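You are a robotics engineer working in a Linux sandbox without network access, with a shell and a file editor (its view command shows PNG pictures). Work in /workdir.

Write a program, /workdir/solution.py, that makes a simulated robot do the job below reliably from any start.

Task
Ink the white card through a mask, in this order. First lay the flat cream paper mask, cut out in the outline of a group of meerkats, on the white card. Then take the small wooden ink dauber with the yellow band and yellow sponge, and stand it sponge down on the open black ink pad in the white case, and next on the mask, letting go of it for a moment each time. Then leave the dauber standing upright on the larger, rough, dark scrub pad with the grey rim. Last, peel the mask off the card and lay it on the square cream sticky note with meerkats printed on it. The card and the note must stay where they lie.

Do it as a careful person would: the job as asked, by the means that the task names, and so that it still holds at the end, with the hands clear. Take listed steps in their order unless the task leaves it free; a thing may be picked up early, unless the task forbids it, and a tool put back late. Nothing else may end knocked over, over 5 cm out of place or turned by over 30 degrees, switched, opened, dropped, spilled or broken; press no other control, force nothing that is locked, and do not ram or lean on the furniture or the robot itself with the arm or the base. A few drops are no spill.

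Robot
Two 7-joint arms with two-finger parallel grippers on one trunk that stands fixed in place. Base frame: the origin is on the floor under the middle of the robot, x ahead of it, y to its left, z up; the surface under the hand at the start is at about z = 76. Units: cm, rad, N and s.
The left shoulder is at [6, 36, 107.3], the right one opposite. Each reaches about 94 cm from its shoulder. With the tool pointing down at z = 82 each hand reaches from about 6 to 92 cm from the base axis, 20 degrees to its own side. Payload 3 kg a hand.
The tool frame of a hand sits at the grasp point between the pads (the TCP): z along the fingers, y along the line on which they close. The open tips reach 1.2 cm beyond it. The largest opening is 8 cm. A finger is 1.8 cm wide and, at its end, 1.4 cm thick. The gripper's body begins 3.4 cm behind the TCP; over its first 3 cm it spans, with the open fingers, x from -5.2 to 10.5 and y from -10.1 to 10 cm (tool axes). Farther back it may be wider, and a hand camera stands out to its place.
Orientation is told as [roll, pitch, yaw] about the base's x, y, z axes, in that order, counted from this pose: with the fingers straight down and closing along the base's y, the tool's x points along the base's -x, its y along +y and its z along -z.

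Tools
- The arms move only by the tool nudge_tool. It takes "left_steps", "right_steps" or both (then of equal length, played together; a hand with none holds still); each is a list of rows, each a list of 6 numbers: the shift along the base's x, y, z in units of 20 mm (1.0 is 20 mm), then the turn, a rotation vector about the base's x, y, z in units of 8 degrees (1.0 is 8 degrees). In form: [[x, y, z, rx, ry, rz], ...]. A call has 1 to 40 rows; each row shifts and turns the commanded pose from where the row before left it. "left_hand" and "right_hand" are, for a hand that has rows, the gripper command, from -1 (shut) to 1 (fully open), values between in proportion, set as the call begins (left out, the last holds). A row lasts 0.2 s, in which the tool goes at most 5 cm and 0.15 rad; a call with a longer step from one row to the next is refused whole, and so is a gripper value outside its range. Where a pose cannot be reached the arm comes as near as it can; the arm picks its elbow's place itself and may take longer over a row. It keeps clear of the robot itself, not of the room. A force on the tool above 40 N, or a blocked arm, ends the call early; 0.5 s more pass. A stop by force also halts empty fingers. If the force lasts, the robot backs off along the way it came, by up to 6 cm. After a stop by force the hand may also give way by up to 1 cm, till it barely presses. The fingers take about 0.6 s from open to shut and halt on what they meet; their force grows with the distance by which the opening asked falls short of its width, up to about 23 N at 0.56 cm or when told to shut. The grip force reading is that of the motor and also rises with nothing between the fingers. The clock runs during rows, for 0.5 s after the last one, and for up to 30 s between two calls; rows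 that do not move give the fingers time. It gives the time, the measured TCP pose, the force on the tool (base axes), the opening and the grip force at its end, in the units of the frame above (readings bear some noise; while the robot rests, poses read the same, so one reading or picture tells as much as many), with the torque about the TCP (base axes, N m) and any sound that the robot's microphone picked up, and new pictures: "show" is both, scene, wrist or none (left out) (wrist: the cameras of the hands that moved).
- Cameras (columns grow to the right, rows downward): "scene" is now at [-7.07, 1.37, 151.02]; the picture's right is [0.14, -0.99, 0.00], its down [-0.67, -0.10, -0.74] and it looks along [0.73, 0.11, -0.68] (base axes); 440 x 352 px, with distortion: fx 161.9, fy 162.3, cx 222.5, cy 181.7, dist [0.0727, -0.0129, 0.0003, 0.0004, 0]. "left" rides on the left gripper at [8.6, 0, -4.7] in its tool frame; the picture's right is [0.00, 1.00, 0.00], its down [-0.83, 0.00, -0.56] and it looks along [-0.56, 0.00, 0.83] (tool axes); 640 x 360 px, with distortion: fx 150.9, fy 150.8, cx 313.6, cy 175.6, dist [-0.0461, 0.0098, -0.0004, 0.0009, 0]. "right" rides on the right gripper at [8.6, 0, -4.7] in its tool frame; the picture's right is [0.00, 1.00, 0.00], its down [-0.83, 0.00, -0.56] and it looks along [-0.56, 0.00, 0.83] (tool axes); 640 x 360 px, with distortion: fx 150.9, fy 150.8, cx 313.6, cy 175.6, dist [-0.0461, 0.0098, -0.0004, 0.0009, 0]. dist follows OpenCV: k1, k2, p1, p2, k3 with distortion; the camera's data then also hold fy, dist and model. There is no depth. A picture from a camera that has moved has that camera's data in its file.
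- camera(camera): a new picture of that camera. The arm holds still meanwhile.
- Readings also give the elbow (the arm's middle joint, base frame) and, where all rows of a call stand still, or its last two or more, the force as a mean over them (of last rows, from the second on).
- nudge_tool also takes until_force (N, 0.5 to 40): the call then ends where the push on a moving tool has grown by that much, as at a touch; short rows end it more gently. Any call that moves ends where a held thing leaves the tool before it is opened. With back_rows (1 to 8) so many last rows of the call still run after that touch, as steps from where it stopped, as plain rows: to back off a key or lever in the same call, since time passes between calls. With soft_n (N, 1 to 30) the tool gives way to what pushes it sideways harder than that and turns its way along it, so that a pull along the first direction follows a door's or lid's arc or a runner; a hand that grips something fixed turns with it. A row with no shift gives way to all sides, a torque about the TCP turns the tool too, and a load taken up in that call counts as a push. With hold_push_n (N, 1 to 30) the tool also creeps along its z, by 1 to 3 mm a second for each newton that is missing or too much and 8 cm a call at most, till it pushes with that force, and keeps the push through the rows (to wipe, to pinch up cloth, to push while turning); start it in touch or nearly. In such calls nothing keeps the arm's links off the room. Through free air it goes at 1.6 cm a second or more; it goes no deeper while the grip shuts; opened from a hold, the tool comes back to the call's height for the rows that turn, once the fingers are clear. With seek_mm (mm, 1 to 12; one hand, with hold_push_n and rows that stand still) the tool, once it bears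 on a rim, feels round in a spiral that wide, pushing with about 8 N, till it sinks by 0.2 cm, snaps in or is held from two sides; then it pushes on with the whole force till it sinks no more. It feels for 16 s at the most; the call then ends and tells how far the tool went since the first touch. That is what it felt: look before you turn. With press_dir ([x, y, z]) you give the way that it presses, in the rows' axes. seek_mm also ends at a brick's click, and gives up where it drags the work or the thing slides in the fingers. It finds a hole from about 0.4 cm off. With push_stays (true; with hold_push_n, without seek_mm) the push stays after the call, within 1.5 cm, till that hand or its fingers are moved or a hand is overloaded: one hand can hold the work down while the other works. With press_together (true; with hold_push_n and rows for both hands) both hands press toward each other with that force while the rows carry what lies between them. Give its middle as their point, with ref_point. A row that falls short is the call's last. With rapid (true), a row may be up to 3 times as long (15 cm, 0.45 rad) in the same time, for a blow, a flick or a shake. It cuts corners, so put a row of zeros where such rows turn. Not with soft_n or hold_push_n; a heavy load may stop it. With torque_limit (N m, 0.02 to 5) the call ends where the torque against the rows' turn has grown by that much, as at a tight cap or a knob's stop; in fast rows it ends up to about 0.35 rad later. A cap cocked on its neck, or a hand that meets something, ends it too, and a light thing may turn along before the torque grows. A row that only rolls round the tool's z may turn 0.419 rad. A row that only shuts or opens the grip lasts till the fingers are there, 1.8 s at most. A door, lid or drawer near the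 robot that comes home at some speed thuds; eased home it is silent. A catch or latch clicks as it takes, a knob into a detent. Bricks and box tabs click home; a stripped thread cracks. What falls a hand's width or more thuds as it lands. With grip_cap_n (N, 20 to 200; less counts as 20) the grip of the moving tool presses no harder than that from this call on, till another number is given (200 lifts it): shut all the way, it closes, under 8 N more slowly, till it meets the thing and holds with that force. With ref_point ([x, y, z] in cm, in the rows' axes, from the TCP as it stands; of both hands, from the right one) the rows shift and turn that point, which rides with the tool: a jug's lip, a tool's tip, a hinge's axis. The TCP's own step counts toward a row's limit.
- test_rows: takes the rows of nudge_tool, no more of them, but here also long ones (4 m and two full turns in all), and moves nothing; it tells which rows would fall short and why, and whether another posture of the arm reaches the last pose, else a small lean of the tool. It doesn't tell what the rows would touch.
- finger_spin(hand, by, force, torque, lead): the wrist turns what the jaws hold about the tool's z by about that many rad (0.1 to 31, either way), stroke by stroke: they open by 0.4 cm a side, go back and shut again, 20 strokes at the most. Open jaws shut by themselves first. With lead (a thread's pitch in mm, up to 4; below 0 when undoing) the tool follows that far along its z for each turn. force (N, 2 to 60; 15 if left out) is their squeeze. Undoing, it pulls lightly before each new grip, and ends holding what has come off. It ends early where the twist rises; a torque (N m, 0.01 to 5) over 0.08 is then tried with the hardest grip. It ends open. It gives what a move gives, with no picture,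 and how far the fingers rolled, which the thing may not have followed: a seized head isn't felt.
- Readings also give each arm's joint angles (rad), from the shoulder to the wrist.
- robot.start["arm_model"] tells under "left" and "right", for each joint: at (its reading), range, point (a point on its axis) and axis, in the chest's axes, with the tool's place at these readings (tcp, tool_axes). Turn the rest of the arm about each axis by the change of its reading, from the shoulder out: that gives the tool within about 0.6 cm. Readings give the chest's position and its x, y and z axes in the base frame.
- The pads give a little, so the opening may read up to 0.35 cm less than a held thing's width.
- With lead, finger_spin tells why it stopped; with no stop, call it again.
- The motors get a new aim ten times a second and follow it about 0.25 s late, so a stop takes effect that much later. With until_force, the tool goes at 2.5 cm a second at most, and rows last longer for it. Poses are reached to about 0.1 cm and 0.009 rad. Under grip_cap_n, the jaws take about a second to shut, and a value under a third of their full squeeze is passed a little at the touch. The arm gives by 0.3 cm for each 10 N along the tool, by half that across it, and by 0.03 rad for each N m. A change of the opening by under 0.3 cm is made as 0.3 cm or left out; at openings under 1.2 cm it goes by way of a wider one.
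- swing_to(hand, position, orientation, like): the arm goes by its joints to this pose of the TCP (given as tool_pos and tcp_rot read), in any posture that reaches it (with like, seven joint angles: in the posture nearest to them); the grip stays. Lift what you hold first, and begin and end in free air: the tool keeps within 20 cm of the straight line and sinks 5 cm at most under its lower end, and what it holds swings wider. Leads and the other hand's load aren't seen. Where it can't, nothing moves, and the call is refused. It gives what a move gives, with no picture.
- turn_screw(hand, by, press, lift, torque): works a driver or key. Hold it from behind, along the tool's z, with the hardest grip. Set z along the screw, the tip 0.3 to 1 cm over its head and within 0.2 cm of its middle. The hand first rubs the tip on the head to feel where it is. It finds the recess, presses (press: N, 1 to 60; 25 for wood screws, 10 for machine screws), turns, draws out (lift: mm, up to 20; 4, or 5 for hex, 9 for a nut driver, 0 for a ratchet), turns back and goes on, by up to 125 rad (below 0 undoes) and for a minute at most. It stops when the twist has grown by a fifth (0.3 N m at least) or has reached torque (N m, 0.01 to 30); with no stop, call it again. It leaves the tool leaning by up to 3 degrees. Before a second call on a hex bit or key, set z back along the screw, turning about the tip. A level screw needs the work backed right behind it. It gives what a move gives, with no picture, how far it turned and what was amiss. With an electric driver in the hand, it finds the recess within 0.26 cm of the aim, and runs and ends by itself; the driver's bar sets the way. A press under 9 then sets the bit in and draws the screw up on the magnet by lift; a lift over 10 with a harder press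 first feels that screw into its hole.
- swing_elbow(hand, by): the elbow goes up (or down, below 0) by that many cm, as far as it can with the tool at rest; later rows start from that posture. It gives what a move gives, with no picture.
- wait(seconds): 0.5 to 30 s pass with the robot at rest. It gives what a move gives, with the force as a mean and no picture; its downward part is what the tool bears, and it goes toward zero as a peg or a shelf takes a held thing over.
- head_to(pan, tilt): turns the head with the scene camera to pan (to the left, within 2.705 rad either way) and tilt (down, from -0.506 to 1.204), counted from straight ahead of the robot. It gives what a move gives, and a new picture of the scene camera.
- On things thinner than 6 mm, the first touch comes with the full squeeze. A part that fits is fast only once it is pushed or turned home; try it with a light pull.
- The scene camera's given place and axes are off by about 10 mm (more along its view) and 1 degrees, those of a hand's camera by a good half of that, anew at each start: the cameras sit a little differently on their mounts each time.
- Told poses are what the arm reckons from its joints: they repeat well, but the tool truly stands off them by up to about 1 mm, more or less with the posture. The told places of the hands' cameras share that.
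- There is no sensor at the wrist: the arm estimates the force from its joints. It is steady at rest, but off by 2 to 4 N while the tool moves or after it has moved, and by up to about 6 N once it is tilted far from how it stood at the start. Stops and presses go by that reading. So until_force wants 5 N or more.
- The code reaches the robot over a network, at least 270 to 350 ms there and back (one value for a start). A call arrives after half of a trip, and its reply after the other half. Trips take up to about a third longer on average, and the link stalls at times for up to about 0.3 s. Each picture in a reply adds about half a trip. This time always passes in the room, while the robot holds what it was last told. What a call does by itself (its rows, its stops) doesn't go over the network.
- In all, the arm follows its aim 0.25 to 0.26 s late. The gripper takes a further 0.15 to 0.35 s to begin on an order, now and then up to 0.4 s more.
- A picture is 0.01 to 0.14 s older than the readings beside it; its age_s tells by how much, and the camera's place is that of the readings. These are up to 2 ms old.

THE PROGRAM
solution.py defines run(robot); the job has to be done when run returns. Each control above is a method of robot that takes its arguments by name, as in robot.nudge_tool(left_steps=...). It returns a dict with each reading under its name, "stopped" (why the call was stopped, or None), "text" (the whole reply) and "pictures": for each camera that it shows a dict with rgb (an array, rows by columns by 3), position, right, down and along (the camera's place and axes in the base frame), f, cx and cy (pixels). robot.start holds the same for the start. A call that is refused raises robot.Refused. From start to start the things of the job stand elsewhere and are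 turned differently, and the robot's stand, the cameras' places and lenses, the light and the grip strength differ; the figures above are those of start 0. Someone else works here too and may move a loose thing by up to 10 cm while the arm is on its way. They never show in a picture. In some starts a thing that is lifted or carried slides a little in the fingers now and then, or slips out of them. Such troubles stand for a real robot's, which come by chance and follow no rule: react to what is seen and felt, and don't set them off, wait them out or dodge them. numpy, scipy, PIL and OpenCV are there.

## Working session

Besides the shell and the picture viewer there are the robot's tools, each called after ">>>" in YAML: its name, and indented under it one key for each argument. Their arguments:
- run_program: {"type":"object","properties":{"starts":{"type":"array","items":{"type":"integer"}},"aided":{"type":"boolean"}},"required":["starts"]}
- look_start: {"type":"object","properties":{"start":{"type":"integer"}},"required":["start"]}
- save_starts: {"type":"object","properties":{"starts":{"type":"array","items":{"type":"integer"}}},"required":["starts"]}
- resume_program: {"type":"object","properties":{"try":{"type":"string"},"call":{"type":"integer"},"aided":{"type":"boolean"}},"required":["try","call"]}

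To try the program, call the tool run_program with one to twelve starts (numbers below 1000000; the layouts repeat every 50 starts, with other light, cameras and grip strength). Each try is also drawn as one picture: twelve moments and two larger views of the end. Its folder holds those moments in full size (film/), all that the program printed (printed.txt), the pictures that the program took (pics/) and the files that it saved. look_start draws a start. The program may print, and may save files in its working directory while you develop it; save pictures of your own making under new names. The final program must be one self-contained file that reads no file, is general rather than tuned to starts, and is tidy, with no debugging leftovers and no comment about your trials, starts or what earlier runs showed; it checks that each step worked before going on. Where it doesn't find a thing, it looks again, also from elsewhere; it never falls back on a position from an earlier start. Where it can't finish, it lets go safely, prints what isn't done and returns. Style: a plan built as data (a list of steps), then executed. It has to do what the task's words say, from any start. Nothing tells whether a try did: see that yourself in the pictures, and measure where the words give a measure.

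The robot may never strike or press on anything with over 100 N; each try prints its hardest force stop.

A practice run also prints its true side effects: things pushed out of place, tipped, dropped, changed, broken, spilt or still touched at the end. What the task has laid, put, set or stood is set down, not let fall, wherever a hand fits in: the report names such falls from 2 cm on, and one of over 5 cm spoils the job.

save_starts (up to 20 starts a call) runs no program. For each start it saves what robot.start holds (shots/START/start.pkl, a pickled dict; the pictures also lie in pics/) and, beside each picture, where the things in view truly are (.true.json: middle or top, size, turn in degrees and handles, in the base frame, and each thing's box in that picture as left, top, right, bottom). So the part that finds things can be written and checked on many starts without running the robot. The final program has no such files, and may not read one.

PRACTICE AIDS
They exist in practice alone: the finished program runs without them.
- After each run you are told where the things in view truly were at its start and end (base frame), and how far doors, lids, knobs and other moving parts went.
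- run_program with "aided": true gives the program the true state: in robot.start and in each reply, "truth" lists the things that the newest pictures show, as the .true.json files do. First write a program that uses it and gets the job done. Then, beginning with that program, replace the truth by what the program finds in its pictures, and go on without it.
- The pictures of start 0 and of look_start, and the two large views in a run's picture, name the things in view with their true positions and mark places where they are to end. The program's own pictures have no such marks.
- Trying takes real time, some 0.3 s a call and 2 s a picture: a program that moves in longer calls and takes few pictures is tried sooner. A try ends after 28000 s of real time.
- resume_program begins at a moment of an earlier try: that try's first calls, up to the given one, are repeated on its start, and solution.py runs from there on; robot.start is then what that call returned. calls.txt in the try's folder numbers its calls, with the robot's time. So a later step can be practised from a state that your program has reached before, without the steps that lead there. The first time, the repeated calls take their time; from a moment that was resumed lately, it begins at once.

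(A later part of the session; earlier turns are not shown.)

View /workdir/dev/keys.png

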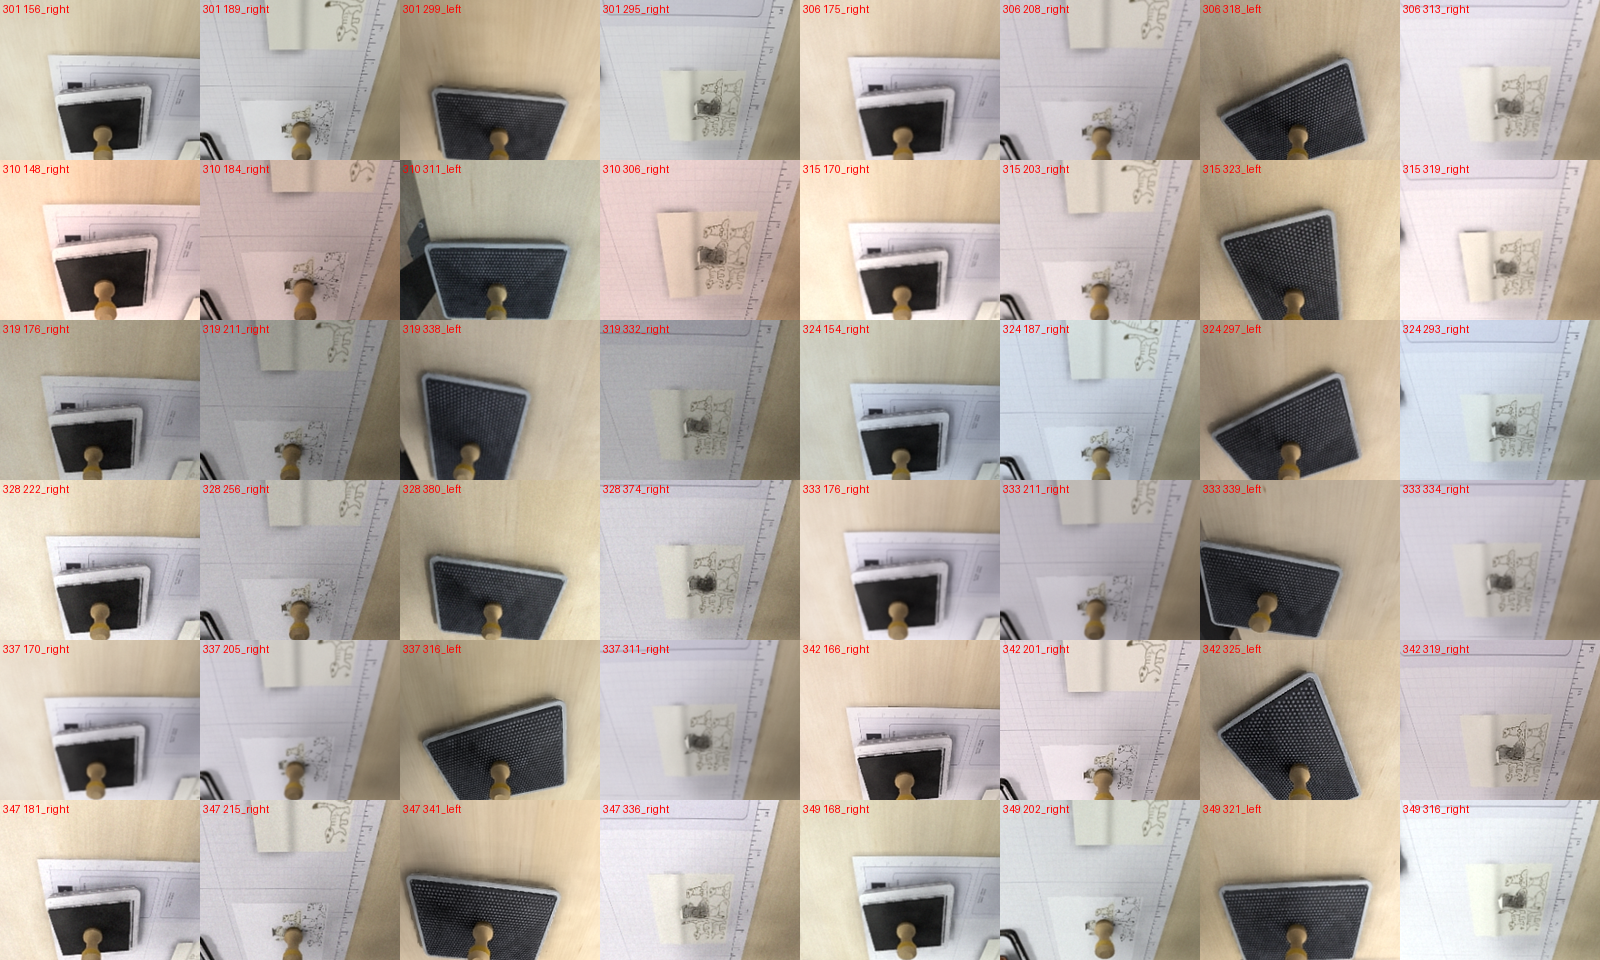

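>>> run_program:
  starts: [403,407,411,416,420,423,426,429,431,435,439,445]

```text
start 403: the program ran to its end; ended at 589 s after 289 calls; force stops 0; side effects: none; picture: runs/116_start403/film.png
truly, at the start (base frame, cm): flat meerkat mask middle [41.4, 0.0, 76.0], its own corners [[40.0, 3.4, 76.0], [40.0, -3.4, 76.0], [43.9, -1.2, 76.0], [44.1, -0.1, 76.0]], 100% lying open; white stamped card middle [55.9, 5.5, 76.3], its own corners [[50.8, 11.9, 76.3], [50.8, -0.8, 76.3], [61.0, -0.8, 76.3], [61.0, 11.9, 76.3]], 100% lying open; yellow ink dauber middle [34.3, -23.3, 78.5], turned 70.0 degrees; black ink pad middle [69.3, -16.2, 77.7], turned -84.0 degrees; stamp scrub pad middle [30.8, 41.6, 76.7], turned 180.0 degrees; stamped sticky note middle [53.8, -9.3, 76.5], its own corners [[50.0, -5.5, 76.3], [50.0, -13.1, 76.3], [57.6, -13.1, 76.8], [57.5, -5.5, 76.8]], 100% lying open; ink pad lid middle [69.3, -16.2, 76.7], turned -84.0 degrees; blue cap middle [71.0, 43.0, 77.6], turned -90.0 degrees; blue ink cube middle [71.0, 43.0, 76.8], turned -90.0 degrees; grid paper pad middle [61.7, -2.1, 76.1], turned -90.0 degrees; meerkat stamp middle [69.1, 9.4, 78.3], turned -87.0 degrees; red cap middle [69.0, 50.0, 77.6], turned -90.0 degrees; large acrylic block middle [69.8, 8.9, 77.1], turned -86.0 degrees; red ink cube middle [69.0, 50.0, 76.8], turned -90.0 degrees; lid of the red ink pad middle [64.7, -45.0, 77.7], turned to -0.0 degrees (shut 0.0, open 170.0); red ink pad middle [65.0, -45.0, 76.7], turned -90.0 degrees
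truly, at the end (base frame, cm): flat meerkat mask middle [53.0, -9.5, 76.5], its own corners [[51.4, -6.2, 76.3], [51.9, -13.0, 76.3], [54.6, -10.6, 77.4], [54.6, -9.5, 77.4]], 100% lying open; white stamped card middle [55.9, 5.5, 76.3], its own corners [[50.8, 11.9, 76.3], [50.8, -0.8, 76.3], [60.9, -0.9, 76.3], [61.0, 11.8, 76.3]], 100% lying open; yellow ink dauber middle [30.7, 41.6, 79.9], turned -126.0 degrees; black ink pad middle [69.3, -16.2, 77.7], turned -84.0 degrees; stamp scrub pad middle [30.8, 41.6, 76.7], turned 180.0 degrees; stamped sticky note middle [53.8, -9.3, 76.3], its own corners [[50.0, -5.5, 76.3], [50.1, -13.1, 76.3], [57.6, -13.1, 76.3], [57.5, -5.5, 76.3]], 100% lying open; cream card middle [51.5, -46.0, 76.0], its own corners [[47.5, -41.0, 76.0], [48.1, -51.4, 76.0], [55.5, -51.1, 76.0], [54.9, -40.6, 76.0]], 100% lying open; lid of the red ink pad middle [64.7, -45.0, 77.7], turned to -0.0 degrees (shut 0.0, open 170.0); red ink pad middle [65.0, -45.0, 76.7], turned -90.0 degrees; blue card middle [51.0, -60.0, 76.0], its own corners [[47.7, -54.5, 76.0], [46.9, -65.0, 76.0], [54.3, -65.5, 76.0], [55.0, -55.0, 76.0]], 100% lying open; blue cap middle [71.0, 43.0, 77.6], turned -90.0 degrees; red cap middle [69.0, 50.0, 77.6], turned -90.0 degrees; blue ink cube middle [71.0, 43.0, 76.8], turned -90.0 degrees; red ink cube middle [69.0, 50.0, 76.8], turned -90.0 degrees; lid of the blue ink pad middle [64.7, -60.0, 77.7], turned to -0.0 degrees (shut 0.0, open 170.0); blue ink pad middle [65.0, -60.0, 76.7], turned -90.0 degrees
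truly, parts that move: lid of the red ink pad turns from 0 (shut) to 170 (open) degrees: -0 at the start, -0 to -0 on the way, -0 at the end; lid of the blue ink pad turns from 0 (shut) to 170 (open) degrees: -0 at the start, -0 to -0 on the way, -0 at the end

start 407: the program ran to its end; ended at 561 s after 287 calls; force stops 0; side effects: none; picture: runs/116_start407/film.png
truly, at the start (base frame, cm): flat meerkat mask middle [41.4, 0.0, 76.0], its own corners [[40.0, 3.4, 76.0], [40.0, -3.4, 76.0], [43.9, -1.2, 76.0], [44.1, -0.1, 76.0]], 100% lying open; white stamped card middle [55.9, 5.6, 76.3], its own corners [[50.8, 11.9, 76.3], [50.8, -0.8, 76.3], [61.0, -0.8, 76.3], [61.0, 11.9, 76.3]], 100% lying open; yellow ink dauber middle [37.2, -37.1, 78.5], turned -95.0 degrees; black ink pad middle [69.3, -16.2, 77.7], turned -84.0 degrees; stamp scrub pad middle [33.8, 34.6, 76.7], turned -136.0 degrees; stamped sticky note middle [53.8, -9.3, 76.5], its own corners [[50.0, -5.5, 76.3], [50.0, -13.1, 76.3], [57.6, -13.0, 76.8], [57.5, -5.4, 76.8]], 100% lying open; meerkat stamp middle [69.1, 9.4, 78.3], turned -87.0 degrees; large acrylic block middle [69.8, 8.9, 77.1], turned -86.0 degrees; grid paper pad middle [61.7, -2.1, 76.1], turned -90.0 degrees; ink pad lid middle [69.3, -16.2, 76.7], turned -84.0 degrees; blue cap middle [71.0, 43.0, 77.6], turned -90.0 degrees; cream card middle [51.5, -46.0, 76.0], its own corners [[47.5, -41.0, 76.0], [48.1, -51.4, 76.0], [55.5, -51.0, 76.0], [54.9, -40.6, 76.0]], 100% lying open; blue ink cube middle [71.0, 43.0, 76.8], turned -90.0 degrees; lid of the red ink pad middle [64.7, -45.0, 77.7], turned to -0.0 degrees (shut 0.0, open 170.0); red ink pad middle [65.0, -45.0, 76.7], turned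 -90.0 degrees; small acrylic block middle [87.0, 20.0, 76.8], turned -95.0 degrees
truly, at the end (base frame, cm): flat meerkat mask middle [53.5, -9.5, 76.5], its own corners [[52.0, -6.2, 76.3], [52.4, -12.9, 76.3], [54.6, -10.5, 77.6], [54.5, -9.4, 77.5]], 100% lying open; white stamped card middle [56.1, 5.5, 76.3], its own corners [[51.0, 11.9, 76.3], [51.0, -0.8, 76.3], [61.2, -0.8, 76.3], [61.2, 11.9, 76.3]], 100% lying open; yellow ink dauber middle [33.9, 34.8, 79.9], turned 83.0 degrees; black ink pad middle [69.4, -16.1, 77.7], turned -84.0 degrees; stamp scrub pad middle [33.8, 34.6, 76.7], turned -136.0 degrees; stamped sticky note middle [53.9, -9.3, 76.3], its own corners [[50.0, -5.5, 76.3], [50.1, -13.1, 76.3], [57.6, -13.1, 76.3], [57.6, -5.5, 76.3]], 100% lying open; cream card middle [51.5, -46.0, 76.0], its own corners [[47.5, -41.0, 76.0], [48.1, -51.4, 76.0], [55.5, -51.0, 76.0], [54.9, -40.6, 76.0]], 100% lying open; lid of the red ink pad middle [64.7, -45.0, 77.7], turned to -0.0 degrees (shut 0.0, open 170.0); red ink pad middle [65.0, -45.0, 76.7], turned -90.0 degrees; blue card middle [51.0, -60.0, 76.0], its own corners [[47.7, -54.5, 76.0], [46.9, -65.0, 76.0], [54.3, -65.5, 76.0], [55.1, -55.0, 76.0]], 100% lying open; blue cap middle [71.0, 43.0, 77.6], turned -90.0 degrees; red cap middle [69.0, 50.0, 77.6], turned -90.0 degrees; blue ink cube middle [71.0, 43.0, 76.8], turned -90.0 degrees; red ink cube middle [69.0, 50.0, 76.8], turned -90.0 degrees; lid of the blue ink pad middle [64.7, -60.0, 77.7], turned to -0.0 degrees (shut 0.0, open 170.0); blue ink pad middle [65.0, -60.0, 76.7], turned -90.0 degrees
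truly, parts that move: lid of the red ink pad turns from 0 (shut) to 170 (open) degrees: -0 at the start, -0 to -0 on the way, -0 at the end; lid of the blue ink pad turns from 0 (shut) to 170 (open) degrees: -0 at the start, -0 to -0 on the way, -0 at the end

start 411: the program ran to its end; ended at 539 s after 261 calls; force stops 0; side effects: none; picture: runs/116_start411/film.png
truly, at the start (base frame, cm): flat meerkat mask middle [41.4, 0.0, 76.0], its own corners [[40.0, 3.4, 76.0], [40.0, -3.4, 76.0], [43.9, -1.2, 76.0], [44.1, -0.1, 76.0]], 100% lying open; white stamped card middle [55.9, 5.6, 76.3], its own corners [[50.8, 11.9, 76.3], [50.8, -0.8, 76.3], [61.0, -0.8, 76.3], [61.0, 11.9, 76.3]], 100% lying open; yellow ink dauber middle [22.6, -2.8, 78.5], turned -122.0 degrees; black ink pad middle [69.3, -16.2, 77.7], turned -84.0 degrees; stamp scrub pad middle [35.2, 13.8, 76.7], turned 92.0 degrees; stamped sticky note middle [53.8, -9.3, 76.5], its own corners [[50.0, -5.5, 76.3], [50.0, -13.1, 76.3], [57.6, -13.0, 76.8], [57.5, -5.4, 76.8]], 100% lying open; meerkat stamp middle [69.1, 9.4, 78.3], turned -87.0 degrees; large acrylic block middle [69.8, 8.9, 77.1], turned -86.0 degrees; ink pad lid middle [69.3, -16.2, 76.7], turned -84.0 degrees; grid paper pad middle [61.7, -2.1, 76.1], turned -90.0 degrees; cream card middle [51.5, -46.0, 76.0], its own corners [[47.5, -41.0, 76.0], [48.1, -51.4, 76.0], [55.5, -51.0, 76.0], [54.9, -40.6, 76.0]], 100% lying open; blue cap middle [71.0, 43.0, 77.6], turned -90.0 degrees; lid of the red ink pad middle [64.7, -45.0, 77.7], turned to -0.0 degrees (shut 0.0, open 170.0); blue ink cube middle [71.0, 43.0, 76.8], turned -90.0 degrees; red ink pad middle [65.0, -45.0, 76.7], turned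 -90.0 degrees; red cap middle [69.0, 50.0, 77.6], turned -90.0 degrees
truly, at the end (base frame, cm): flat meerkat mask middle [53.4, -9.3, 76.5], its own corners [[51.9, -5.9, 76.3], [52.2, -12.7, 76.3], [54.6, -10.3, 77.5], [54.5, -9.2, 77.4]], 100% lying open; white stamped card middle [56.0, 5.6, 76.3], its own corners [[51.0, 11.9, 76.3], [51.0, -0.8, 76.3], [61.1, -0.8, 76.3], [61.1, 11.9, 76.3]], 100% lying open; yellow ink dauber middle [35.1, 13.9, 79.9], turned -116.0 degrees; black ink pad middle [69.3, -16.2, 77.7], turned -84.0 degrees; stamp scrub pad middle [35.2, 13.8, 76.7], turned 92.0 degrees; stamped sticky note middle [53.8, -9.3, 76.3], its own corners [[50.0, -5.5, 76.3], [50.1, -13.1, 76.3], [57.6, -13.0, 76.3], [57.6, -5.4, 76.3]], 100% lying open; cream card middle [51.5, -46.0, 76.0], its own corners [[47.5, -41.0, 76.0], [48.1, -51.4, 76.0], [55.5, -51.0, 76.0], [54.9, -40.6, 76.0]], 100% lying open; lid of the red ink pad middle [64.7, -45.0, 77.7], turned to -0.0 degrees (shut 0.0, open 170.0); red ink pad middle [65.0, -45.0, 76.7], turned -90.0 degrees; blue card middle [51.0, -60.0, 76.0], its own corners [[47.7, -54.5, 76.0], [46.9, -65.0, 76.0], [54.3, -65.5, 76.0], [55.1, -55.0, 76.0]], 100% lying open; blue cap middle [71.0, 43.0, 77.6], turned -90.0 degrees; red cap middle [69.0, 50.0, 77.6], turned -90.0 degrees; blue ink cube middle [71.0, 43.0, 76.8], turned -90.0 degrees; red ink cube middle [69.0, 50.0, 76.8], turned -90.0 degrees; lid of the blue ink pad middle [64.7, -60.0, 77.7], turned to -0.0 degrees (shut 0.0, open 170.0); blue ink pad middle [65.0, -60.0, 76.7], turned -90.0 degrees
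truly, parts that move: lid of the red ink pad turns from 0 (shut) to 170 (open) degrees: -0 at the start, -0 to -0 on the way, -0 at the end; lid of the blue ink pad turns from 0 (shut) to 170 (open) degrees: -0 at the start, -0 to -0 on the way, -0 at the end

start 416: the program ran to its end; ended at 576 s after 284 calls; force stops 0; side effects: none; picture: runs/116_start416/film.png
truly, at the start (base frame, cm): flat meerkat mask middle [41.4, 0.0, 76.0], its own corners [[40.0, 3.4, 76.0], [40.0, -3.4, 76.0], [43.9, -1.2, 76.0], [44.1, -0.1, 76.0]], 100% lying open; white stamped card middle [55.9, 5.6, 76.3], its own corners [[50.8, 11.9, 76.3], [50.8, -0.8, 76.3], [61.0, -0.8, 76.3], [61.0, 11.9, 76.3]], 100% lying open; yellow ink dauber middle [33.1, -10.8, 78.5], turned -74.0 degrees; black ink pad middle [69.3, -16.2, 77.7], turned -84.0 degrees; stamp scrub pad middle [40.8, 28.4, 76.7], turned 86.0 degrees; stamped sticky note middle [53.8, -9.3, 76.5], its own corners [[50.0, -5.5, 76.3], [50.0, -13.1, 76.3], [57.6, -13.0, 76.8], [57.5, -5.4, 76.8]], 100% lying open; meerkat stamp middle [69.1, 9.4, 78.3], turned -87.0 degrees; ink pad lid middle [69.3, -16.2, 76.7], turned -84.0 degrees; large acrylic block middle [69.8, 8.9, 77.1], turned -86.0 degrees; grid paper pad middle [61.7, -2.1, 76.1], turned -90.0 degrees; blue cap middle [71.0, 43.0, 77.6], turned -90.0 degrees; cream card middle [51.5, -46.0, 76.0], its own corners [[47.5, -41.0, 76.0], [48.1, -51.4, 76.0], [55.5, -51.0, 76.0], [54.9, -40.6, 76.0]], 100% lying open; lid of the red ink pad middle [64.7, -45.0, 77.7], turned to -0.0 degrees (shut 0.0, open 170.0); blue ink cube middle [71.0, 43.0, 76.8], turned -90.0 degrees; red ink pad middle [65.0, -45.0, 76.7], turned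 -90.0 degrees
truly, at the end (base frame, cm): flat meerkat mask middle [53.4, -9.5, 76.5], its own corners [[52.0, -6.1, 76.3], [52.2, -12.9, 76.3], [54.7, -10.5, 77.7], [54.7, -9.4, 77.5]], 100% lying open; white stamped card middle [56.1, 5.5, 76.3], its own corners [[51.0, 11.9, 76.3], [51.0, -0.8, 76.3], [61.1, -0.8, 76.3], [61.2, 11.9, 76.3]], 100% lying open; yellow ink dauber middle [41.0, 28.6, 79.9], turned -78.0 degrees; black ink pad middle [69.3, -16.1, 77.7], turned -84.0 degrees; stamp scrub pad middle [40.8, 28.4, 76.7], turned 86.0 degrees; stamped sticky note middle [53.8, -9.3, 76.5], its own corners [[50.0, -5.5, 76.3], [50.1, -13.1, 76.3], [57.6, -13.1, 76.8], [57.5, -5.5, 76.8]], 100% lying open; cream card middle [51.5, -46.0, 76.0], its own corners [[47.5, -41.0, 76.0], [48.1, -51.4, 76.0], [55.5, -51.0, 76.0], [54.9, -40.6, 76.0]], 100% lying open; lid of the red ink pad middle [64.7, -45.0, 77.7], turned to -0.0 degrees (shut 0.0, open 170.0); red ink pad middle [65.0, -45.0, 76.7], turned -90.0 degrees; blue card middle [51.0, -60.0, 76.0], its own corners [[47.7, -54.5, 76.0], [46.9, -65.0, 76.0], [54.3, -65.5, 76.0], [55.1, -55.0, 76.0]], 100% lying open; blue cap middle [71.0, 43.0, 77.6], turned -90.0 degrees; red cap middle [69.0, 50.0, 77.6], turned -90.0 degrees; blue ink cube middle [71.0, 43.0, 76.8], turned -90.0 degrees; red ink cube middle [69.0, 50.0, 76.8], turned -90.0 degrees; lid of the blue ink pad middle [64.7, -60.0, 77.7], turned to -0.0 degrees (shut 0.0, open 170.0); blue ink pad middle [65.0, -60.0, 76.7], turned -90.0 degrees
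truly, parts that move: lid of the red ink pad turns from 0 (shut) to 170 (open) degrees: -0 at the start, -0 to -0 on the way, -0 at the end; lid of the blue ink pad turns from 0 (shut) to 170 (open) degrees: -0 at the start, -0 to -0 on the way, -0 at the end

start 420: the program ran to its end; ended at 594 s after 294 calls; force stops 0; side effects: none; picture: runs/116_start420/film.png
truly, at the start (base frame, cm): flat meerkat mask middle [46.4, -5.0, 76.0], its own corners [[45.0, -1.6, 76.0], [45.0, -8.4, 76.0], [48.9, -6.2, 76.0], [49.1, -5.1, 76.0]], 100% lying open; white stamped card middle [60.9, 0.5, 76.3], its own corners [[55.8, 6.9, 76.3], [55.8, -5.8, 76.3], [66.0, -5.8, 76.3], [66.0, 6.9, 76.3]], 100% lying open; yellow ink dauber middle [37.3, -14.0, 78.5], turned -57.0 degrees; black ink pad middle [74.3, -21.2, 77.7], turned -84.0 degrees; stamp scrub pad middle [38.7, 15.6, 76.7], turned -66.0 degrees; stamped sticky note middle [58.8, -14.3, 76.5], its own corners [[55.0, -10.5, 76.3], [55.0, -18.1, 76.3], [62.6, -18.1, 76.8], [62.5, -10.5, 76.8]], 100% lying open; meerkat stamp middle [74.1, 4.4, 78.3], turned -87.0 degrees; large acrylic block middle [74.8, 3.9, 77.1], turned -86.0 degrees; cream card middle [56.5, -51.0, 76.0], its own corners [[52.5, -46.0, 76.0], [53.1, -56.4, 76.0], [60.5, -56.1, 76.0], [59.9, -45.6, 76.0]], 100% lying open; grid paper pad middle [66.7, -7.1, 76.1], turned -90.0 degrees; lid of the red ink pad middle [69.7, -50.0, 77.7], turned to -0.0 degrees (shut 0.0, open 170.0); red ink pad middle [70.0, -50.0, 76.7], turned -90.0 degrees; ink pad lid middle [74.3, -21.2, 76.7], turned -84.0 degrees; blue cap middle [76.0, 38.0, 77.6], turned -90.0 degrees; blue ink cube middle [76.0, 38.0, 76.8], turned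 -90.0 degrees; blue card middle [56.0, -65.0, 76.0], its own corners [[52.7, -59.5, 76.0], [51.9, -70.0, 76.0], [59.3, -70.5, 76.0], [60.0, -60.0, 76.0]], 100% lying open
truly, at the end (base frame, cm): flat meerkat mask middle [58.3, -14.5, 76.5], its own corners [[57.0, -11.1, 76.3], [57.0, -17.8, 76.3], [59.6, -15.6, 77.5], [59.5, -14.5, 77.5]], 100% lying open; white stamped card middle [61.2, 0.4, 76.3], its own corners [[56.1, 6.8, 76.3], [56.1, -5.9, 76.3], [66.3, -5.9, 76.3], [66.3, 6.8, 76.3]], 100% lying open; yellow ink dauber middle [38.7, 15.7, 79.9], turned -63.0 degrees; black ink pad middle [74.4, -21.2, 77.7], turned -84.0 degrees; stamp scrub pad middle [38.7, 15.6, 76.7], turned -66.0 degrees; stamped sticky note middle [58.8, -14.3, 76.3], its own corners [[55.0, -10.5, 76.3], [55.1, -18.1, 76.3], [62.6, -18.1, 76.3], [62.6, -10.5, 76.3]], 100% lying open; cream card middle [56.5, -51.0, 76.0], its own corners [[52.5, -46.0, 76.0], [53.1, -56.4, 76.0], [60.5, -56.1, 76.0], [59.9, -45.6, 76.0]], 100% lying open; lid of the red ink pad middle [69.7, -50.0, 77.7], turned to -0.0 degrees (shut 0.0, open 170.0); red ink pad middle [70.0, -50.0, 76.7], turned -90.0 degrees; blue card middle [56.0, -65.0, 76.0], its own corners [[52.7, -59.5, 76.0], [51.9, -70.0, 76.0], [59.3, -70.5, 76.0], [60.0, -60.0, 76.0]], 100% lying open; red cap middle [74.0, 45.0, 77.6], turned -90.0 degrees; red ink cube middle [74.0, 45.0, 76.8], turned -90.0 degrees; blue cap middle [76.0, 38.0, 77.6], turned -90.0 degrees; blue ink cube middle [76.0, 38.0, 76.8], turned -90.0 degrees; stamping press middle [65.5, 65.0, 77.3], turned -90.0 degrees; ink pad lid middle [74.3, -21.2, 76.7], turned -84.0 degrees
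truly, parts that move: lid of the red ink pad turns from 0 (shut) to 170 (open) degrees: -0 at the start, -0 to -0 on the way, -0 at the end; lid of the blue ink pad turns from 0 (shut) to 170 (open) degrees: -0 at the start, -0 to -0 on the way, -0 at the end

start 423: the program ran to its end; ended at 743 s after 358 calls; force stops 0; side effects: none; picture: runs/116_start423/film.png
truly, at the start (base frame, cm): flat meerkat mask middle [46.4, -5.0, 76.0], its own corners [[45.0, -1.6, 76.0], [45.0, -8.4, 76.0], [48.9, -6.2, 76.0], [49.1, -5.1, 76.0]], 100% lying open; white stamped card middle [60.9, 0.5, 76.3], its own corners [[55.8, 6.9, 76.3], [55.8, -5.8, 76.3], [66.0, -5.8, 76.3], [66.0, 6.9, 76.3]], 100% lying open; yellow ink dauber middle [34.5, -18.1, 78.5], turned 111.0 degrees; black ink pad middle [74.3, -21.2, 77.7], turned -84.0 degrees; stamp scrub pad middle [55.5, 25.1, 76.7], turned 177.0 degrees; stamped sticky note middle [58.8, -14.3, 76.5], its own corners [[55.0, -10.5, 76.3], [55.0, -18.1, 76.3], [62.6, -18.1, 76.8], [62.5, -10.5, 76.8]], 100% lying open; cream card middle [56.5, -51.0, 76.0], its own corners [[52.5, -46.0, 76.0], [53.1, -56.4, 76.0], [60.5, -56.1, 76.0], [59.9, -45.6, 76.0]], 100% lying open; lid of the red ink pad middle [69.7, -50.0, 77.7], turned to -0.0 degrees (shut 0.0, open 170.0); blue cap middle [76.0, 38.0, 77.6], turned -90.0 degrees; red ink pad middle [70.0, -50.0, 76.7], turned -90.0 degrees; blue ink cube middle [76.0, 38.0, 76.8], turned -90.0 degrees; ink pad lid middle [74.3, -21.2, 76.7], turned -84.0 degrees; red cap middle [74.0, 45.0, 77.6], turned -90.0 degrees; meerkat stamp middle [74.1, 4.4, 78.3], turned -87.0 degrees; red ink cube middle [74.0, 45.0, 76.8], turned -90.0 degrees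; large acrylic block middle [74.8, 3.9, 77.1], turned -86.0 degrees
truly, at the end (base frame, cm): flat meerkat mask middle [58.3, -14.3, 76.5], its own corners [[56.9, -10.9, 76.3], [57.0, -17.7, 76.3], [59.5, -15.4, 77.5], [59.4, -14.3, 77.5]], 100% lying open; white stamped card middle [61.1, 0.5, 76.3], its own corners [[56.0, 6.8, 76.3], [56.0, -5.9, 76.3], [66.2, -5.9, 76.3], [66.2, 6.8, 76.3]], 100% lying open; yellow ink dauber middle [55.6, 25.1, 79.9], turned 117.0 degrees; black ink pad middle [74.4, -21.2, 77.7], turned -84.0 degrees; stamp scrub pad middle [55.5, 25.1, 76.7], turned 177.0 degrees; stamped sticky note middle [58.8, -14.3, 76.3], its own corners [[55.0, -10.5, 76.3], [55.1, -18.1, 76.3], [62.6, -18.1, 76.3], [62.6, -10.5, 76.3]], 100% lying open; cream card middle [56.5, -51.0, 76.0], its own corners [[52.5, -46.0, 76.0], [53.1, -56.4, 76.0], [60.5, -56.1, 76.0], [59.9, -45.6, 76.0]], 100% lying open; disc magnet middle [59.0, 58.6, 77.4], turned -90.0 degrees; lid of the red ink pad middle [69.7, -50.0, 77.7], turned to -0.0 degrees (shut 0.0, open 170.0); red ink pad middle [70.0, -50.0, 76.7], turned -90.0 degrees; blue card middle [56.0, -65.0, 76.0], its own corners [[52.7, -59.5, 76.0], [51.9, -70.0, 76.0], [59.3, -70.5, 76.0], [60.0, -60.0, 76.0]], 100% lying open; red cap middle [74.0, 45.0, 77.6], turned -90.0 degrees; red ink cube middle [74.0, 45.0, 76.8], turned -90.0 degrees; blue cap middle [76.0, 38.0, 77.6], turned -90.0 degrees; blue ink cube middle [76.0, 38.0, 76.8], turned -90.0 degrees; stamping press middle [65.5, 65.0, 77.3], turned -90.0 degrees
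truly, parts that move: lid of the red ink pad turns from 0 (shut) to 170 (open) degrees: -0 at the start, -0 to -0 on the way, -0 at the end; lid of the blue ink pad turns from 0 (shut) to 170 (open) degrees: -0 at the start, -0 to -0 on the way, -0 at the end; lever of the embossing press turns from -16 (shut) to 0 (open) degrees: -16 at the start, -16 to -16 on the way, -16 at the end

start 426: the program ran to its end; ended at 570 s after 286 calls; force stops 0; side effects: none; picture: runs/116_start426/film.png
truly, at the start (base frame, cm): flat meerkat mask middle [41.4, -5.0, 76.0], its own corners [[40.0, -1.6, 76.0], [40.0, -8.4, 76.0], [43.9, -6.2, 76.0], [44.1, -5.1, 76.0]], 100% lying open; white stamped card middle [55.9, 0.5, 76.3], its own corners [[50.8, 6.9, 76.3], [50.8, -5.8, 76.3], [61.0, -5.8, 76.3], [61.0, 6.9, 76.3]], 100% lying open; yellow ink dauber middle [34.8, -32.3, 78.5], turned 0.0 degrees; black ink pad middle [69.3, -21.2, 77.7], turned -84.0 degrees; stamp scrub pad middle [33.1, 30.9, 76.7], turned 5.0 degrees; stamped sticky note middle [53.8, -14.3, 76.5], its own corners [[50.0, -10.5, 76.3], [50.0, -18.1, 76.3], [57.6, -18.1, 76.8], [57.5, -10.5, 76.8]], 100% lying open; meerkat stamp middle [69.1, 4.4, 78.3], turned -87.0 degrees; large acrylic block middle [69.8, 3.9, 77.1], turned -86.0 degrees; grid paper pad middle [61.7, -7.1, 76.1], turned -90.0 degrees; lid of the red ink pad middle [64.7, -50.0, 77.7], turned to -0.0 degrees (shut 0.0, open 170.0); red ink pad middle [65.0, -50.0, 76.7], turned -90.0 degrees; cream card middle [51.5, -51.0, 76.0], its own corners [[47.5, -46.0, 76.0], [48.1, -56.4, 76.0], [55.5, -56.1, 76.0], [54.9, -45.6, 76.0]], 100% lying open; ink pad lid middle [69.3, -21.2, 76.7],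 turned -84.0 degrees; blue cap middle [71.0, 38.0, 77.6], turned -90.0 degrees; wooden sun stamp middle [82.5, -47.0, 77.2], turned -86.0 degrees; blue ink cube middle [71.0, 38.0, 76.8], turned -90.0 degrees
truly, at the end (base frame, cm): flat meerkat mask middle [53.2, -14.5, 76.5], its own corners [[51.7, -11.1, 76.3], [52.0, -17.9, 76.3], [54.7, -15.6, 77.5], [54.6, -14.5, 77.5]], 100% lying open; white stamped card middle [56.2, 0.6, 76.3], its own corners [[51.0, 6.8, 76.3], [51.2, -5.9, 76.3], [61.4, -5.7, 76.3], [61.1, 7.0, 76.3]], 100% lying open; yellow ink dauber middle [33.1, 30.8, 79.9], turned 158.0 degrees; black ink pad middle [69.4, -21.2, 77.7], turned -84.0 degrees; stamp scrub pad middle [33.1, 30.9, 76.7], turned 5.0 degrees; stamped sticky note middle [53.8, -14.3, 76.3], its own corners [[50.0, -10.5, 76.3], [50.1, -18.1, 76.3], [57.6, -18.1, 76.3], [57.6, -10.5, 76.3]], 100% lying open; cream card middle [51.5, -51.0, 76.0], its own corners [[47.5, -46.0, 76.0], [48.1, -56.4, 76.0], [55.5, -56.1, 76.0], [54.9, -45.6, 76.0]], 100% lying open; lid of the red ink pad middle [64.7, -50.0, 77.7], turned to -0.0 degrees (shut 0.0, open 170.0); red ink pad middle [65.0, -50.0, 76.7], turned -90.0 degrees; red cap middle [69.0, 45.0, 77.6], turned -90.0 degrees; red ink cube middle [69.0, 45.0, 76.8], turned -90.0 degrees; blue cap middle [71.0, 38.0, 77.6], turned -90.0 degrees; blue ink cube middle [71.0, 38.0, 76.8], turned -90.0 degrees; blue card middle [51.0, -65.0, 76.0], its own corners [[47.7, -59.5, 76.0], [46.9, -70.0, 76.0], [54.3, -70.5, 76.0], [55.0, -60.0, 76.0]], 100% lying open; ink pad lid middle [69.3, -21.2, 76.7], turned -84.0 degrees; stamping press middle [60.5, 65.0, 77.3], turned -90.0 degrees
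truly, parts that move: lid of the red ink pad turns from 0 (shut) to 170 (open) degrees: -0 at the start, -0 to -0 on the way, -0 at the end; lid of the blue ink pad turns from 0 (shut) to 170 (open) degrees: -0 at the start, -0 to -0 on the way, -0 at the end

start 429: the program ran to its end; ended at 556 s after 276 calls; force stops 0; side effects: none; picture: runs/116_start429/film.png
truly, at the start (base frame, cm): flat meerkat mask middle [41.4, 0.0, 76.0], its own corners [[40.0, 3.4, 76.0], [40.0, -3.4, 76.0], [43.9, -1.2, 76.0], [44.1, -0.1, 76.0]], 100% lying open; white stamped card middle [55.9, 5.5, 76.3], its own corners [[50.8, 11.9, 76.3], [50.8, -0.8, 76.3], [61.0, -0.8, 76.3], [61.0, 11.9, 76.3]], 100% lying open; yellow ink dauber middle [36.6, -27.5, 78.5], turned 51.0 degrees; black ink pad middle [69.3, -16.2, 77.7], turned -84.0 degrees; stamp scrub pad middle [54.8, 36.4, 76.7], turned -31.0 degrees; stamped sticky note middle [53.8, -9.3, 76.5], its own corners [[50.0, -5.5, 76.3], [50.0, -13.1, 76.3], [57.6, -13.1, 76.8], [57.5, -5.5, 76.8]], 100% lying open; meerkat stamp middle [69.1, 9.4, 78.3], turned -87.0 degrees; large acrylic block middle [69.8, 8.9, 77.1], turned -86.0 degrees; ink pad lid middle [69.3, -16.2, 76.7], turned -84.0 degrees; grid paper pad middle [61.7, -2.1, 76.1], turned -90.0 degrees; blue cap middle [71.0, 43.0, 77.6], turned -90.0 degrees; cream card middle [51.5, -46.0, 76.0], its own corners [[47.5, -41.0, 76.0], [48.1, -51.4, 76.0], [55.5, -51.1, 76.0], [54.9, -40.6, 76.0]], 100% lying open; lid of the red ink pad middle [64.7, -45.0, 77.7], turned to -0.0 degrees (shut 0.0, open 170.0); blue ink cube middle [71.0, 43.0, 76.8], turned -90.0 degrees; red ink pad middle [65.0, -45.0, 76.7], turned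 -90.0 degrees; red cap middle [69.0, 50.0, 77.6], turned -90.0 degrees
truly, at the end (base frame, cm): flat meerkat mask middle [53.3, -9.3, 76.5], its own corners [[51.8, -5.9, 76.3], [52.1, -12.7, 76.3], [54.6, -10.4, 77.5], [54.5, -9.3, 77.5]], 100% lying open; white stamped card middle [56.1, 5.5, 76.3], its own corners [[51.0, 11.9, 76.3], [51.0, -0.8, 76.3], [61.1, -0.8, 76.3], [61.2, 11.9, 76.3]], 100% lying open; yellow ink dauber middle [54.8, 36.6, 79.9], turned -56.0 degrees; black ink pad middle [69.3, -16.2, 77.7], turned -84.0 degrees; stamp scrub pad middle [54.8, 36.4, 76.7], turned -31.0 degrees; stamped sticky note middle [53.8, -9.3, 76.3], its own corners [[50.0, -5.5, 76.3], [50.1, -13.1, 76.3], [57.6, -13.1, 76.3], [57.6, -5.5, 76.3]], 100% lying open; cream card middle [51.5, -46.0, 76.0], its own corners [[47.5, -41.0, 76.0], [48.1, -51.4, 76.0], [55.5, -51.1, 76.0], [54.9, -40.6, 76.0]], 100% lying open; lid of the red ink pad middle [64.7, -45.0, 77.7], turned to -0.0 degrees (shut 0.0, open 170.0); red ink pad middle [65.0, -45.0, 76.7], turned -90.0 degrees; blue card middle [51.0, -60.0, 76.0], its own corners [[47.7, -54.5, 76.0], [46.9, -65.0, 76.0], [54.3, -65.5, 76.0], [55.0, -55.0, 76.0]], 100% lying open; blue cap middle [71.0, 43.0, 77.6], turned -90.0 degrees; red cap middle [69.0, 50.0, 77.6], turned -90.0 degrees; blue ink cube middle [71.0, 43.0, 76.8], turned -90.0 degrees; red ink cube middle [69.0, 50.0, 76.8], turned -90.0 degrees; lid of the blue ink pad middle [64.7, -60.0, 77.7], turned to -0.0 degrees (shut 0.0, open 170.0); blue ink pad middle [65.0, -60.0, 76.7], turned -90.0 degrees
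truly, parts that move: lid of the red ink pad turns from 0 (shut) to 170 (open) degrees: -0 at the start, -0 to -0 on the way, -0 at the end; lid of the blue ink pad turns from 0 (shut) to 170 (open) degrees: -0 at the start, -0 to -0 on the way, -0 at the end

start 431: the program ran to its end; ended at 582 s after 301 calls; force stops 0; side effects: none; picture: runs/116_start431/film.png
truly, at the start (base frame, cm): flat meerkat mask middle [41.4, 5.0, 76.0], its own corners [[40.0, 8.4, 76.0], [40.0, 1.6, 76.0], [43.9, 3.8, 76.0], [44.1, 4.9, 76.0]], 100% lying open; white stamped card middle [55.9, 10.5, 76.3], its own corners [[50.8, 16.9, 76.3], [50.8, 4.2, 76.3], [61.0, 4.2, 76.3], [61.0, 16.9, 76.3]], 100% lying open; yellow ink dauber middle [32.7, -3.3, 78.5], turned -128.0 degrees; black ink pad middle [69.3, -11.2, 77.7], turned -84.0 degrees; stamp scrub pad middle [30.1, 20.6, 76.7], turned -82.0 degrees; stamped sticky note middle [53.8, -4.3, 76.5], its own corners [[50.0, -0.5, 76.3], [50.0, -8.1, 76.3], [57.6, -8.1, 76.8], [57.5, -0.5, 76.8]], 100% lying open; meerkat stamp middle [69.1, 14.4, 78.3], turned -87.0 degrees; large acrylic block middle [69.8, 13.9, 77.1], turned -86.0 degrees; ink pad lid middle [69.3, -11.2, 76.7], turned -84.0 degrees; grid paper pad middle [61.7, 2.9, 76.1], turned -90.0 degrees; blue cap middle [71.0, 48.0, 77.6], turned -90.0 degrees; blue ink cube middle [71.0, 48.0, 76.8], turned -90.0 degrees; red cap middle [69.0, 55.0, 77.6], turned -90.0 degrees; lid of the red ink pad middle [64.7, -40.0, 77.7], turned to -0.0 degrees (shut 0.0, open 170.0); red ink cube middle [69.0, 55.0, 76.8], turned -90.0 degrees; red ink pad middle [65.0, -40.0, 76.7], turned -90.0 degrees
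truly, at the end (base frame, cm): flat meerkat mask middle [53.1, -4.5, 76.4], its own corners [[51.6, -1.1, 76.3], [52.0, -7.9, 76.3], [54.4, -5.5, 77.4], [54.3, -4.4, 77.3]], 100% lying open; white stamped card middle [56.1, 10.5, 76.3], its own corners [[51.0, 16.9, 76.3], [51.0, 4.2, 76.3], [61.2, 4.2, 76.3], [61.2, 16.9, 76.3]], 100% lying open; yellow ink dauber middle [29.8, 20.7, 79.9], turned 102.0 degrees; black ink pad middle [69.3, -11.1, 77.7], turned -84.0 degrees; stamp scrub pad middle [30.1, 20.6, 76.7], turned -82.0 degrees; stamped sticky note middle [53.8, -4.3, 76.3], its own corners [[50.0, -0.5, 76.3], [50.1, -8.1, 76.3], [57.6, -8.1, 76.3], [57.6, -0.5, 76.3]], 100% lying open; cream card middle [51.5, -41.0, 76.0], its own corners [[47.5, -36.0, 76.0], [48.1, -46.4, 76.0], [55.5, -46.1, 76.0], [54.9, -35.6, 76.0]], 100% lying open; blue card middle [51.0, -55.0, 76.0], its own corners [[47.7, -49.5, 76.0], [46.9, -60.0, 76.0], [54.3, -60.5, 76.0], [55.0, -50.0, 76.0]], 100% lying open; lid of the red ink pad middle [64.7, -40.0, 77.7], turned to -0.0 degrees (shut 0.0, open 170.0); red ink pad middle [65.0, -40.0, 76.7], turned -90.0 degrees; lid of the blue ink pad middle [64.7, -55.0, 77.7], turned to -0.0 degrees (shut 0.0, open 170.0); blue ink pad middle [65.0, -55.0, 76.7], turned -90.0 degrees; blue cap middle [71.0, 48.0, 77.6], turned -90.0 degrees; blue ink cube middle [71.0, 48.0, 76.8], turned -90.0 degrees; red cap middle [69.0, 55.0, 77.6], turned -90.0 degrees; red ink cube middle [69.0, 55.0, 76.8], turned -90.0 degrees
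truly, parts that move: lid of the red ink pad turns from 0 (shut) to 170 (open) degrees: -0 at the start, -0 to -0 on the way, -0 at the end; lid of the blue ink pad turns from 0 (shut) to 170 (open) degrees: -0 at the start, -0 to -0 on the way, -0 at the end

start 435: the program ran to its end; ended at 554 s after 281 calls; force stops 0; side effects: none; picture: runs/116_start435/film.png
truly, at the start (base frame, cm): flat meerkat mask middle [51.4, 0.0, 76.0], its own corners [[50.0, 3.4, 76.0], [50.0, -3.4, 76.0], [53.9, -1.2, 76.0], [54.1, -0.1, 76.0]], 100% lying open; white stamped card middle [65.9, 5.6, 76.3], its own corners [[60.8, 11.9, 76.3], [60.8, -0.8, 76.3], [71.0, -0.8, 76.3], [71.0, 11.9, 76.3]], 100% lying open; yellow ink dauber middle [40.4, -8.3, 78.5], turned 92.0 degrees; black ink pad middle [79.3, -16.2, 77.7], turned -84.0 degrees; stamp scrub pad middle [36.8, 14.5, 76.7], turned -78.0 degrees; stamped sticky note middle [63.8, -9.3, 76.5], its own corners [[60.0, -5.5, 76.3], [60.0, -13.1, 76.3], [67.6, -13.0, 76.8], [67.5, -5.4, 76.8]], 100% lying open; meerkat stamp middle [79.1, 9.4, 78.3], turned -87.0 degrees; large acrylic block middle [79.8, 8.9, 77.1], turned -86.0 degrees; blue cap middle [81.0, 43.0, 77.6], turned -90.0 degrees; blue ink cube middle [81.0, 43.0, 76.8], turned -90.0 degrees; cream card middle [61.5, -46.0, 76.0], its own corners [[57.5, -41.0, 76.0], [58.1, -51.4, 76.0], [65.5, -51.0, 76.0], [64.9, -40.6, 76.0]], 100% lying open; grid paper pad middle [71.7, -2.1, 76.1], turned -90.0 degrees; ink pad lid middle [79.3, -16.2, 76.7], turned -84.0 degrees; red cap middle [79.0, 50.0, 77.6], turned -90.0 degrees; red ink cube middle [79.0, 50.0, 76.8], turned -90.0 degrees; lid of the red ink pad middle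 [74.7, -45.0, 77.7], turned to -0.0 degrees (shut 0.0, open 170.0)
truly, at the end (base frame, cm): flat meerkat mask middle [62.9, -9.3, 76.4], its own corners [[61.4, -6.0, 76.3], [61.8, -12.8, 76.3], [64.5, -10.4, 77.3], [64.4, -9.3, 77.3]], 100% lying open; white stamped card middle [66.0, 5.6, 76.3], its own corners [[60.9, 11.9, 76.3], [60.9, -0.8, 76.3], [71.1, -0.8, 76.3], [71.1, 11.9, 76.3]], 100% lying open; yellow ink dauber middle [36.9, 14.7, 79.9], turned 97.0 degrees; black ink pad middle [79.3, -16.2, 77.7], turned -84.0 degrees; stamp scrub pad middle [36.8, 14.5, 76.7], turned -78.0 degrees; stamped sticky note middle [63.8, -9.3, 76.3], its own corners [[60.0, -5.5, 76.3], [60.1, -13.1, 76.3], [67.6, -13.0, 76.3], [67.6, -5.4, 76.3]], 100% lying open; cream card middle [61.5, -46.0, 76.0], its own corners [[57.5, -41.0, 76.0], [58.1, -51.4, 76.0], [65.5, -51.0, 76.0], [64.9, -40.6, 76.0]], 100% lying open; blue card middle [61.0, -60.0, 76.0], its own corners [[57.7, -54.5, 76.0], [56.9, -65.0, 76.0], [64.3, -65.5, 76.0], [65.1, -55.0, 76.0]], 100% lying open; lid of the red ink pad middle [74.7, -45.0, 77.7], turned to -0.0 degrees (shut 0.0, open 170.0); red ink pad middle [75.0, -45.0, 76.7], turned -90.0 degrees; red cap middle [79.0, 50.0, 77.6], turned -90.0 degrees
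truly, parts that move: lid of the red ink pad turns from 0 (shut) to 170 (open) degrees: -0 at the start, -0 to -0 on the way, -0 at the end

start 439: the program ran to its end; ended at 562 s after 285 calls; force stops 0; side effects: none; picture: runs/116_start439/film.png
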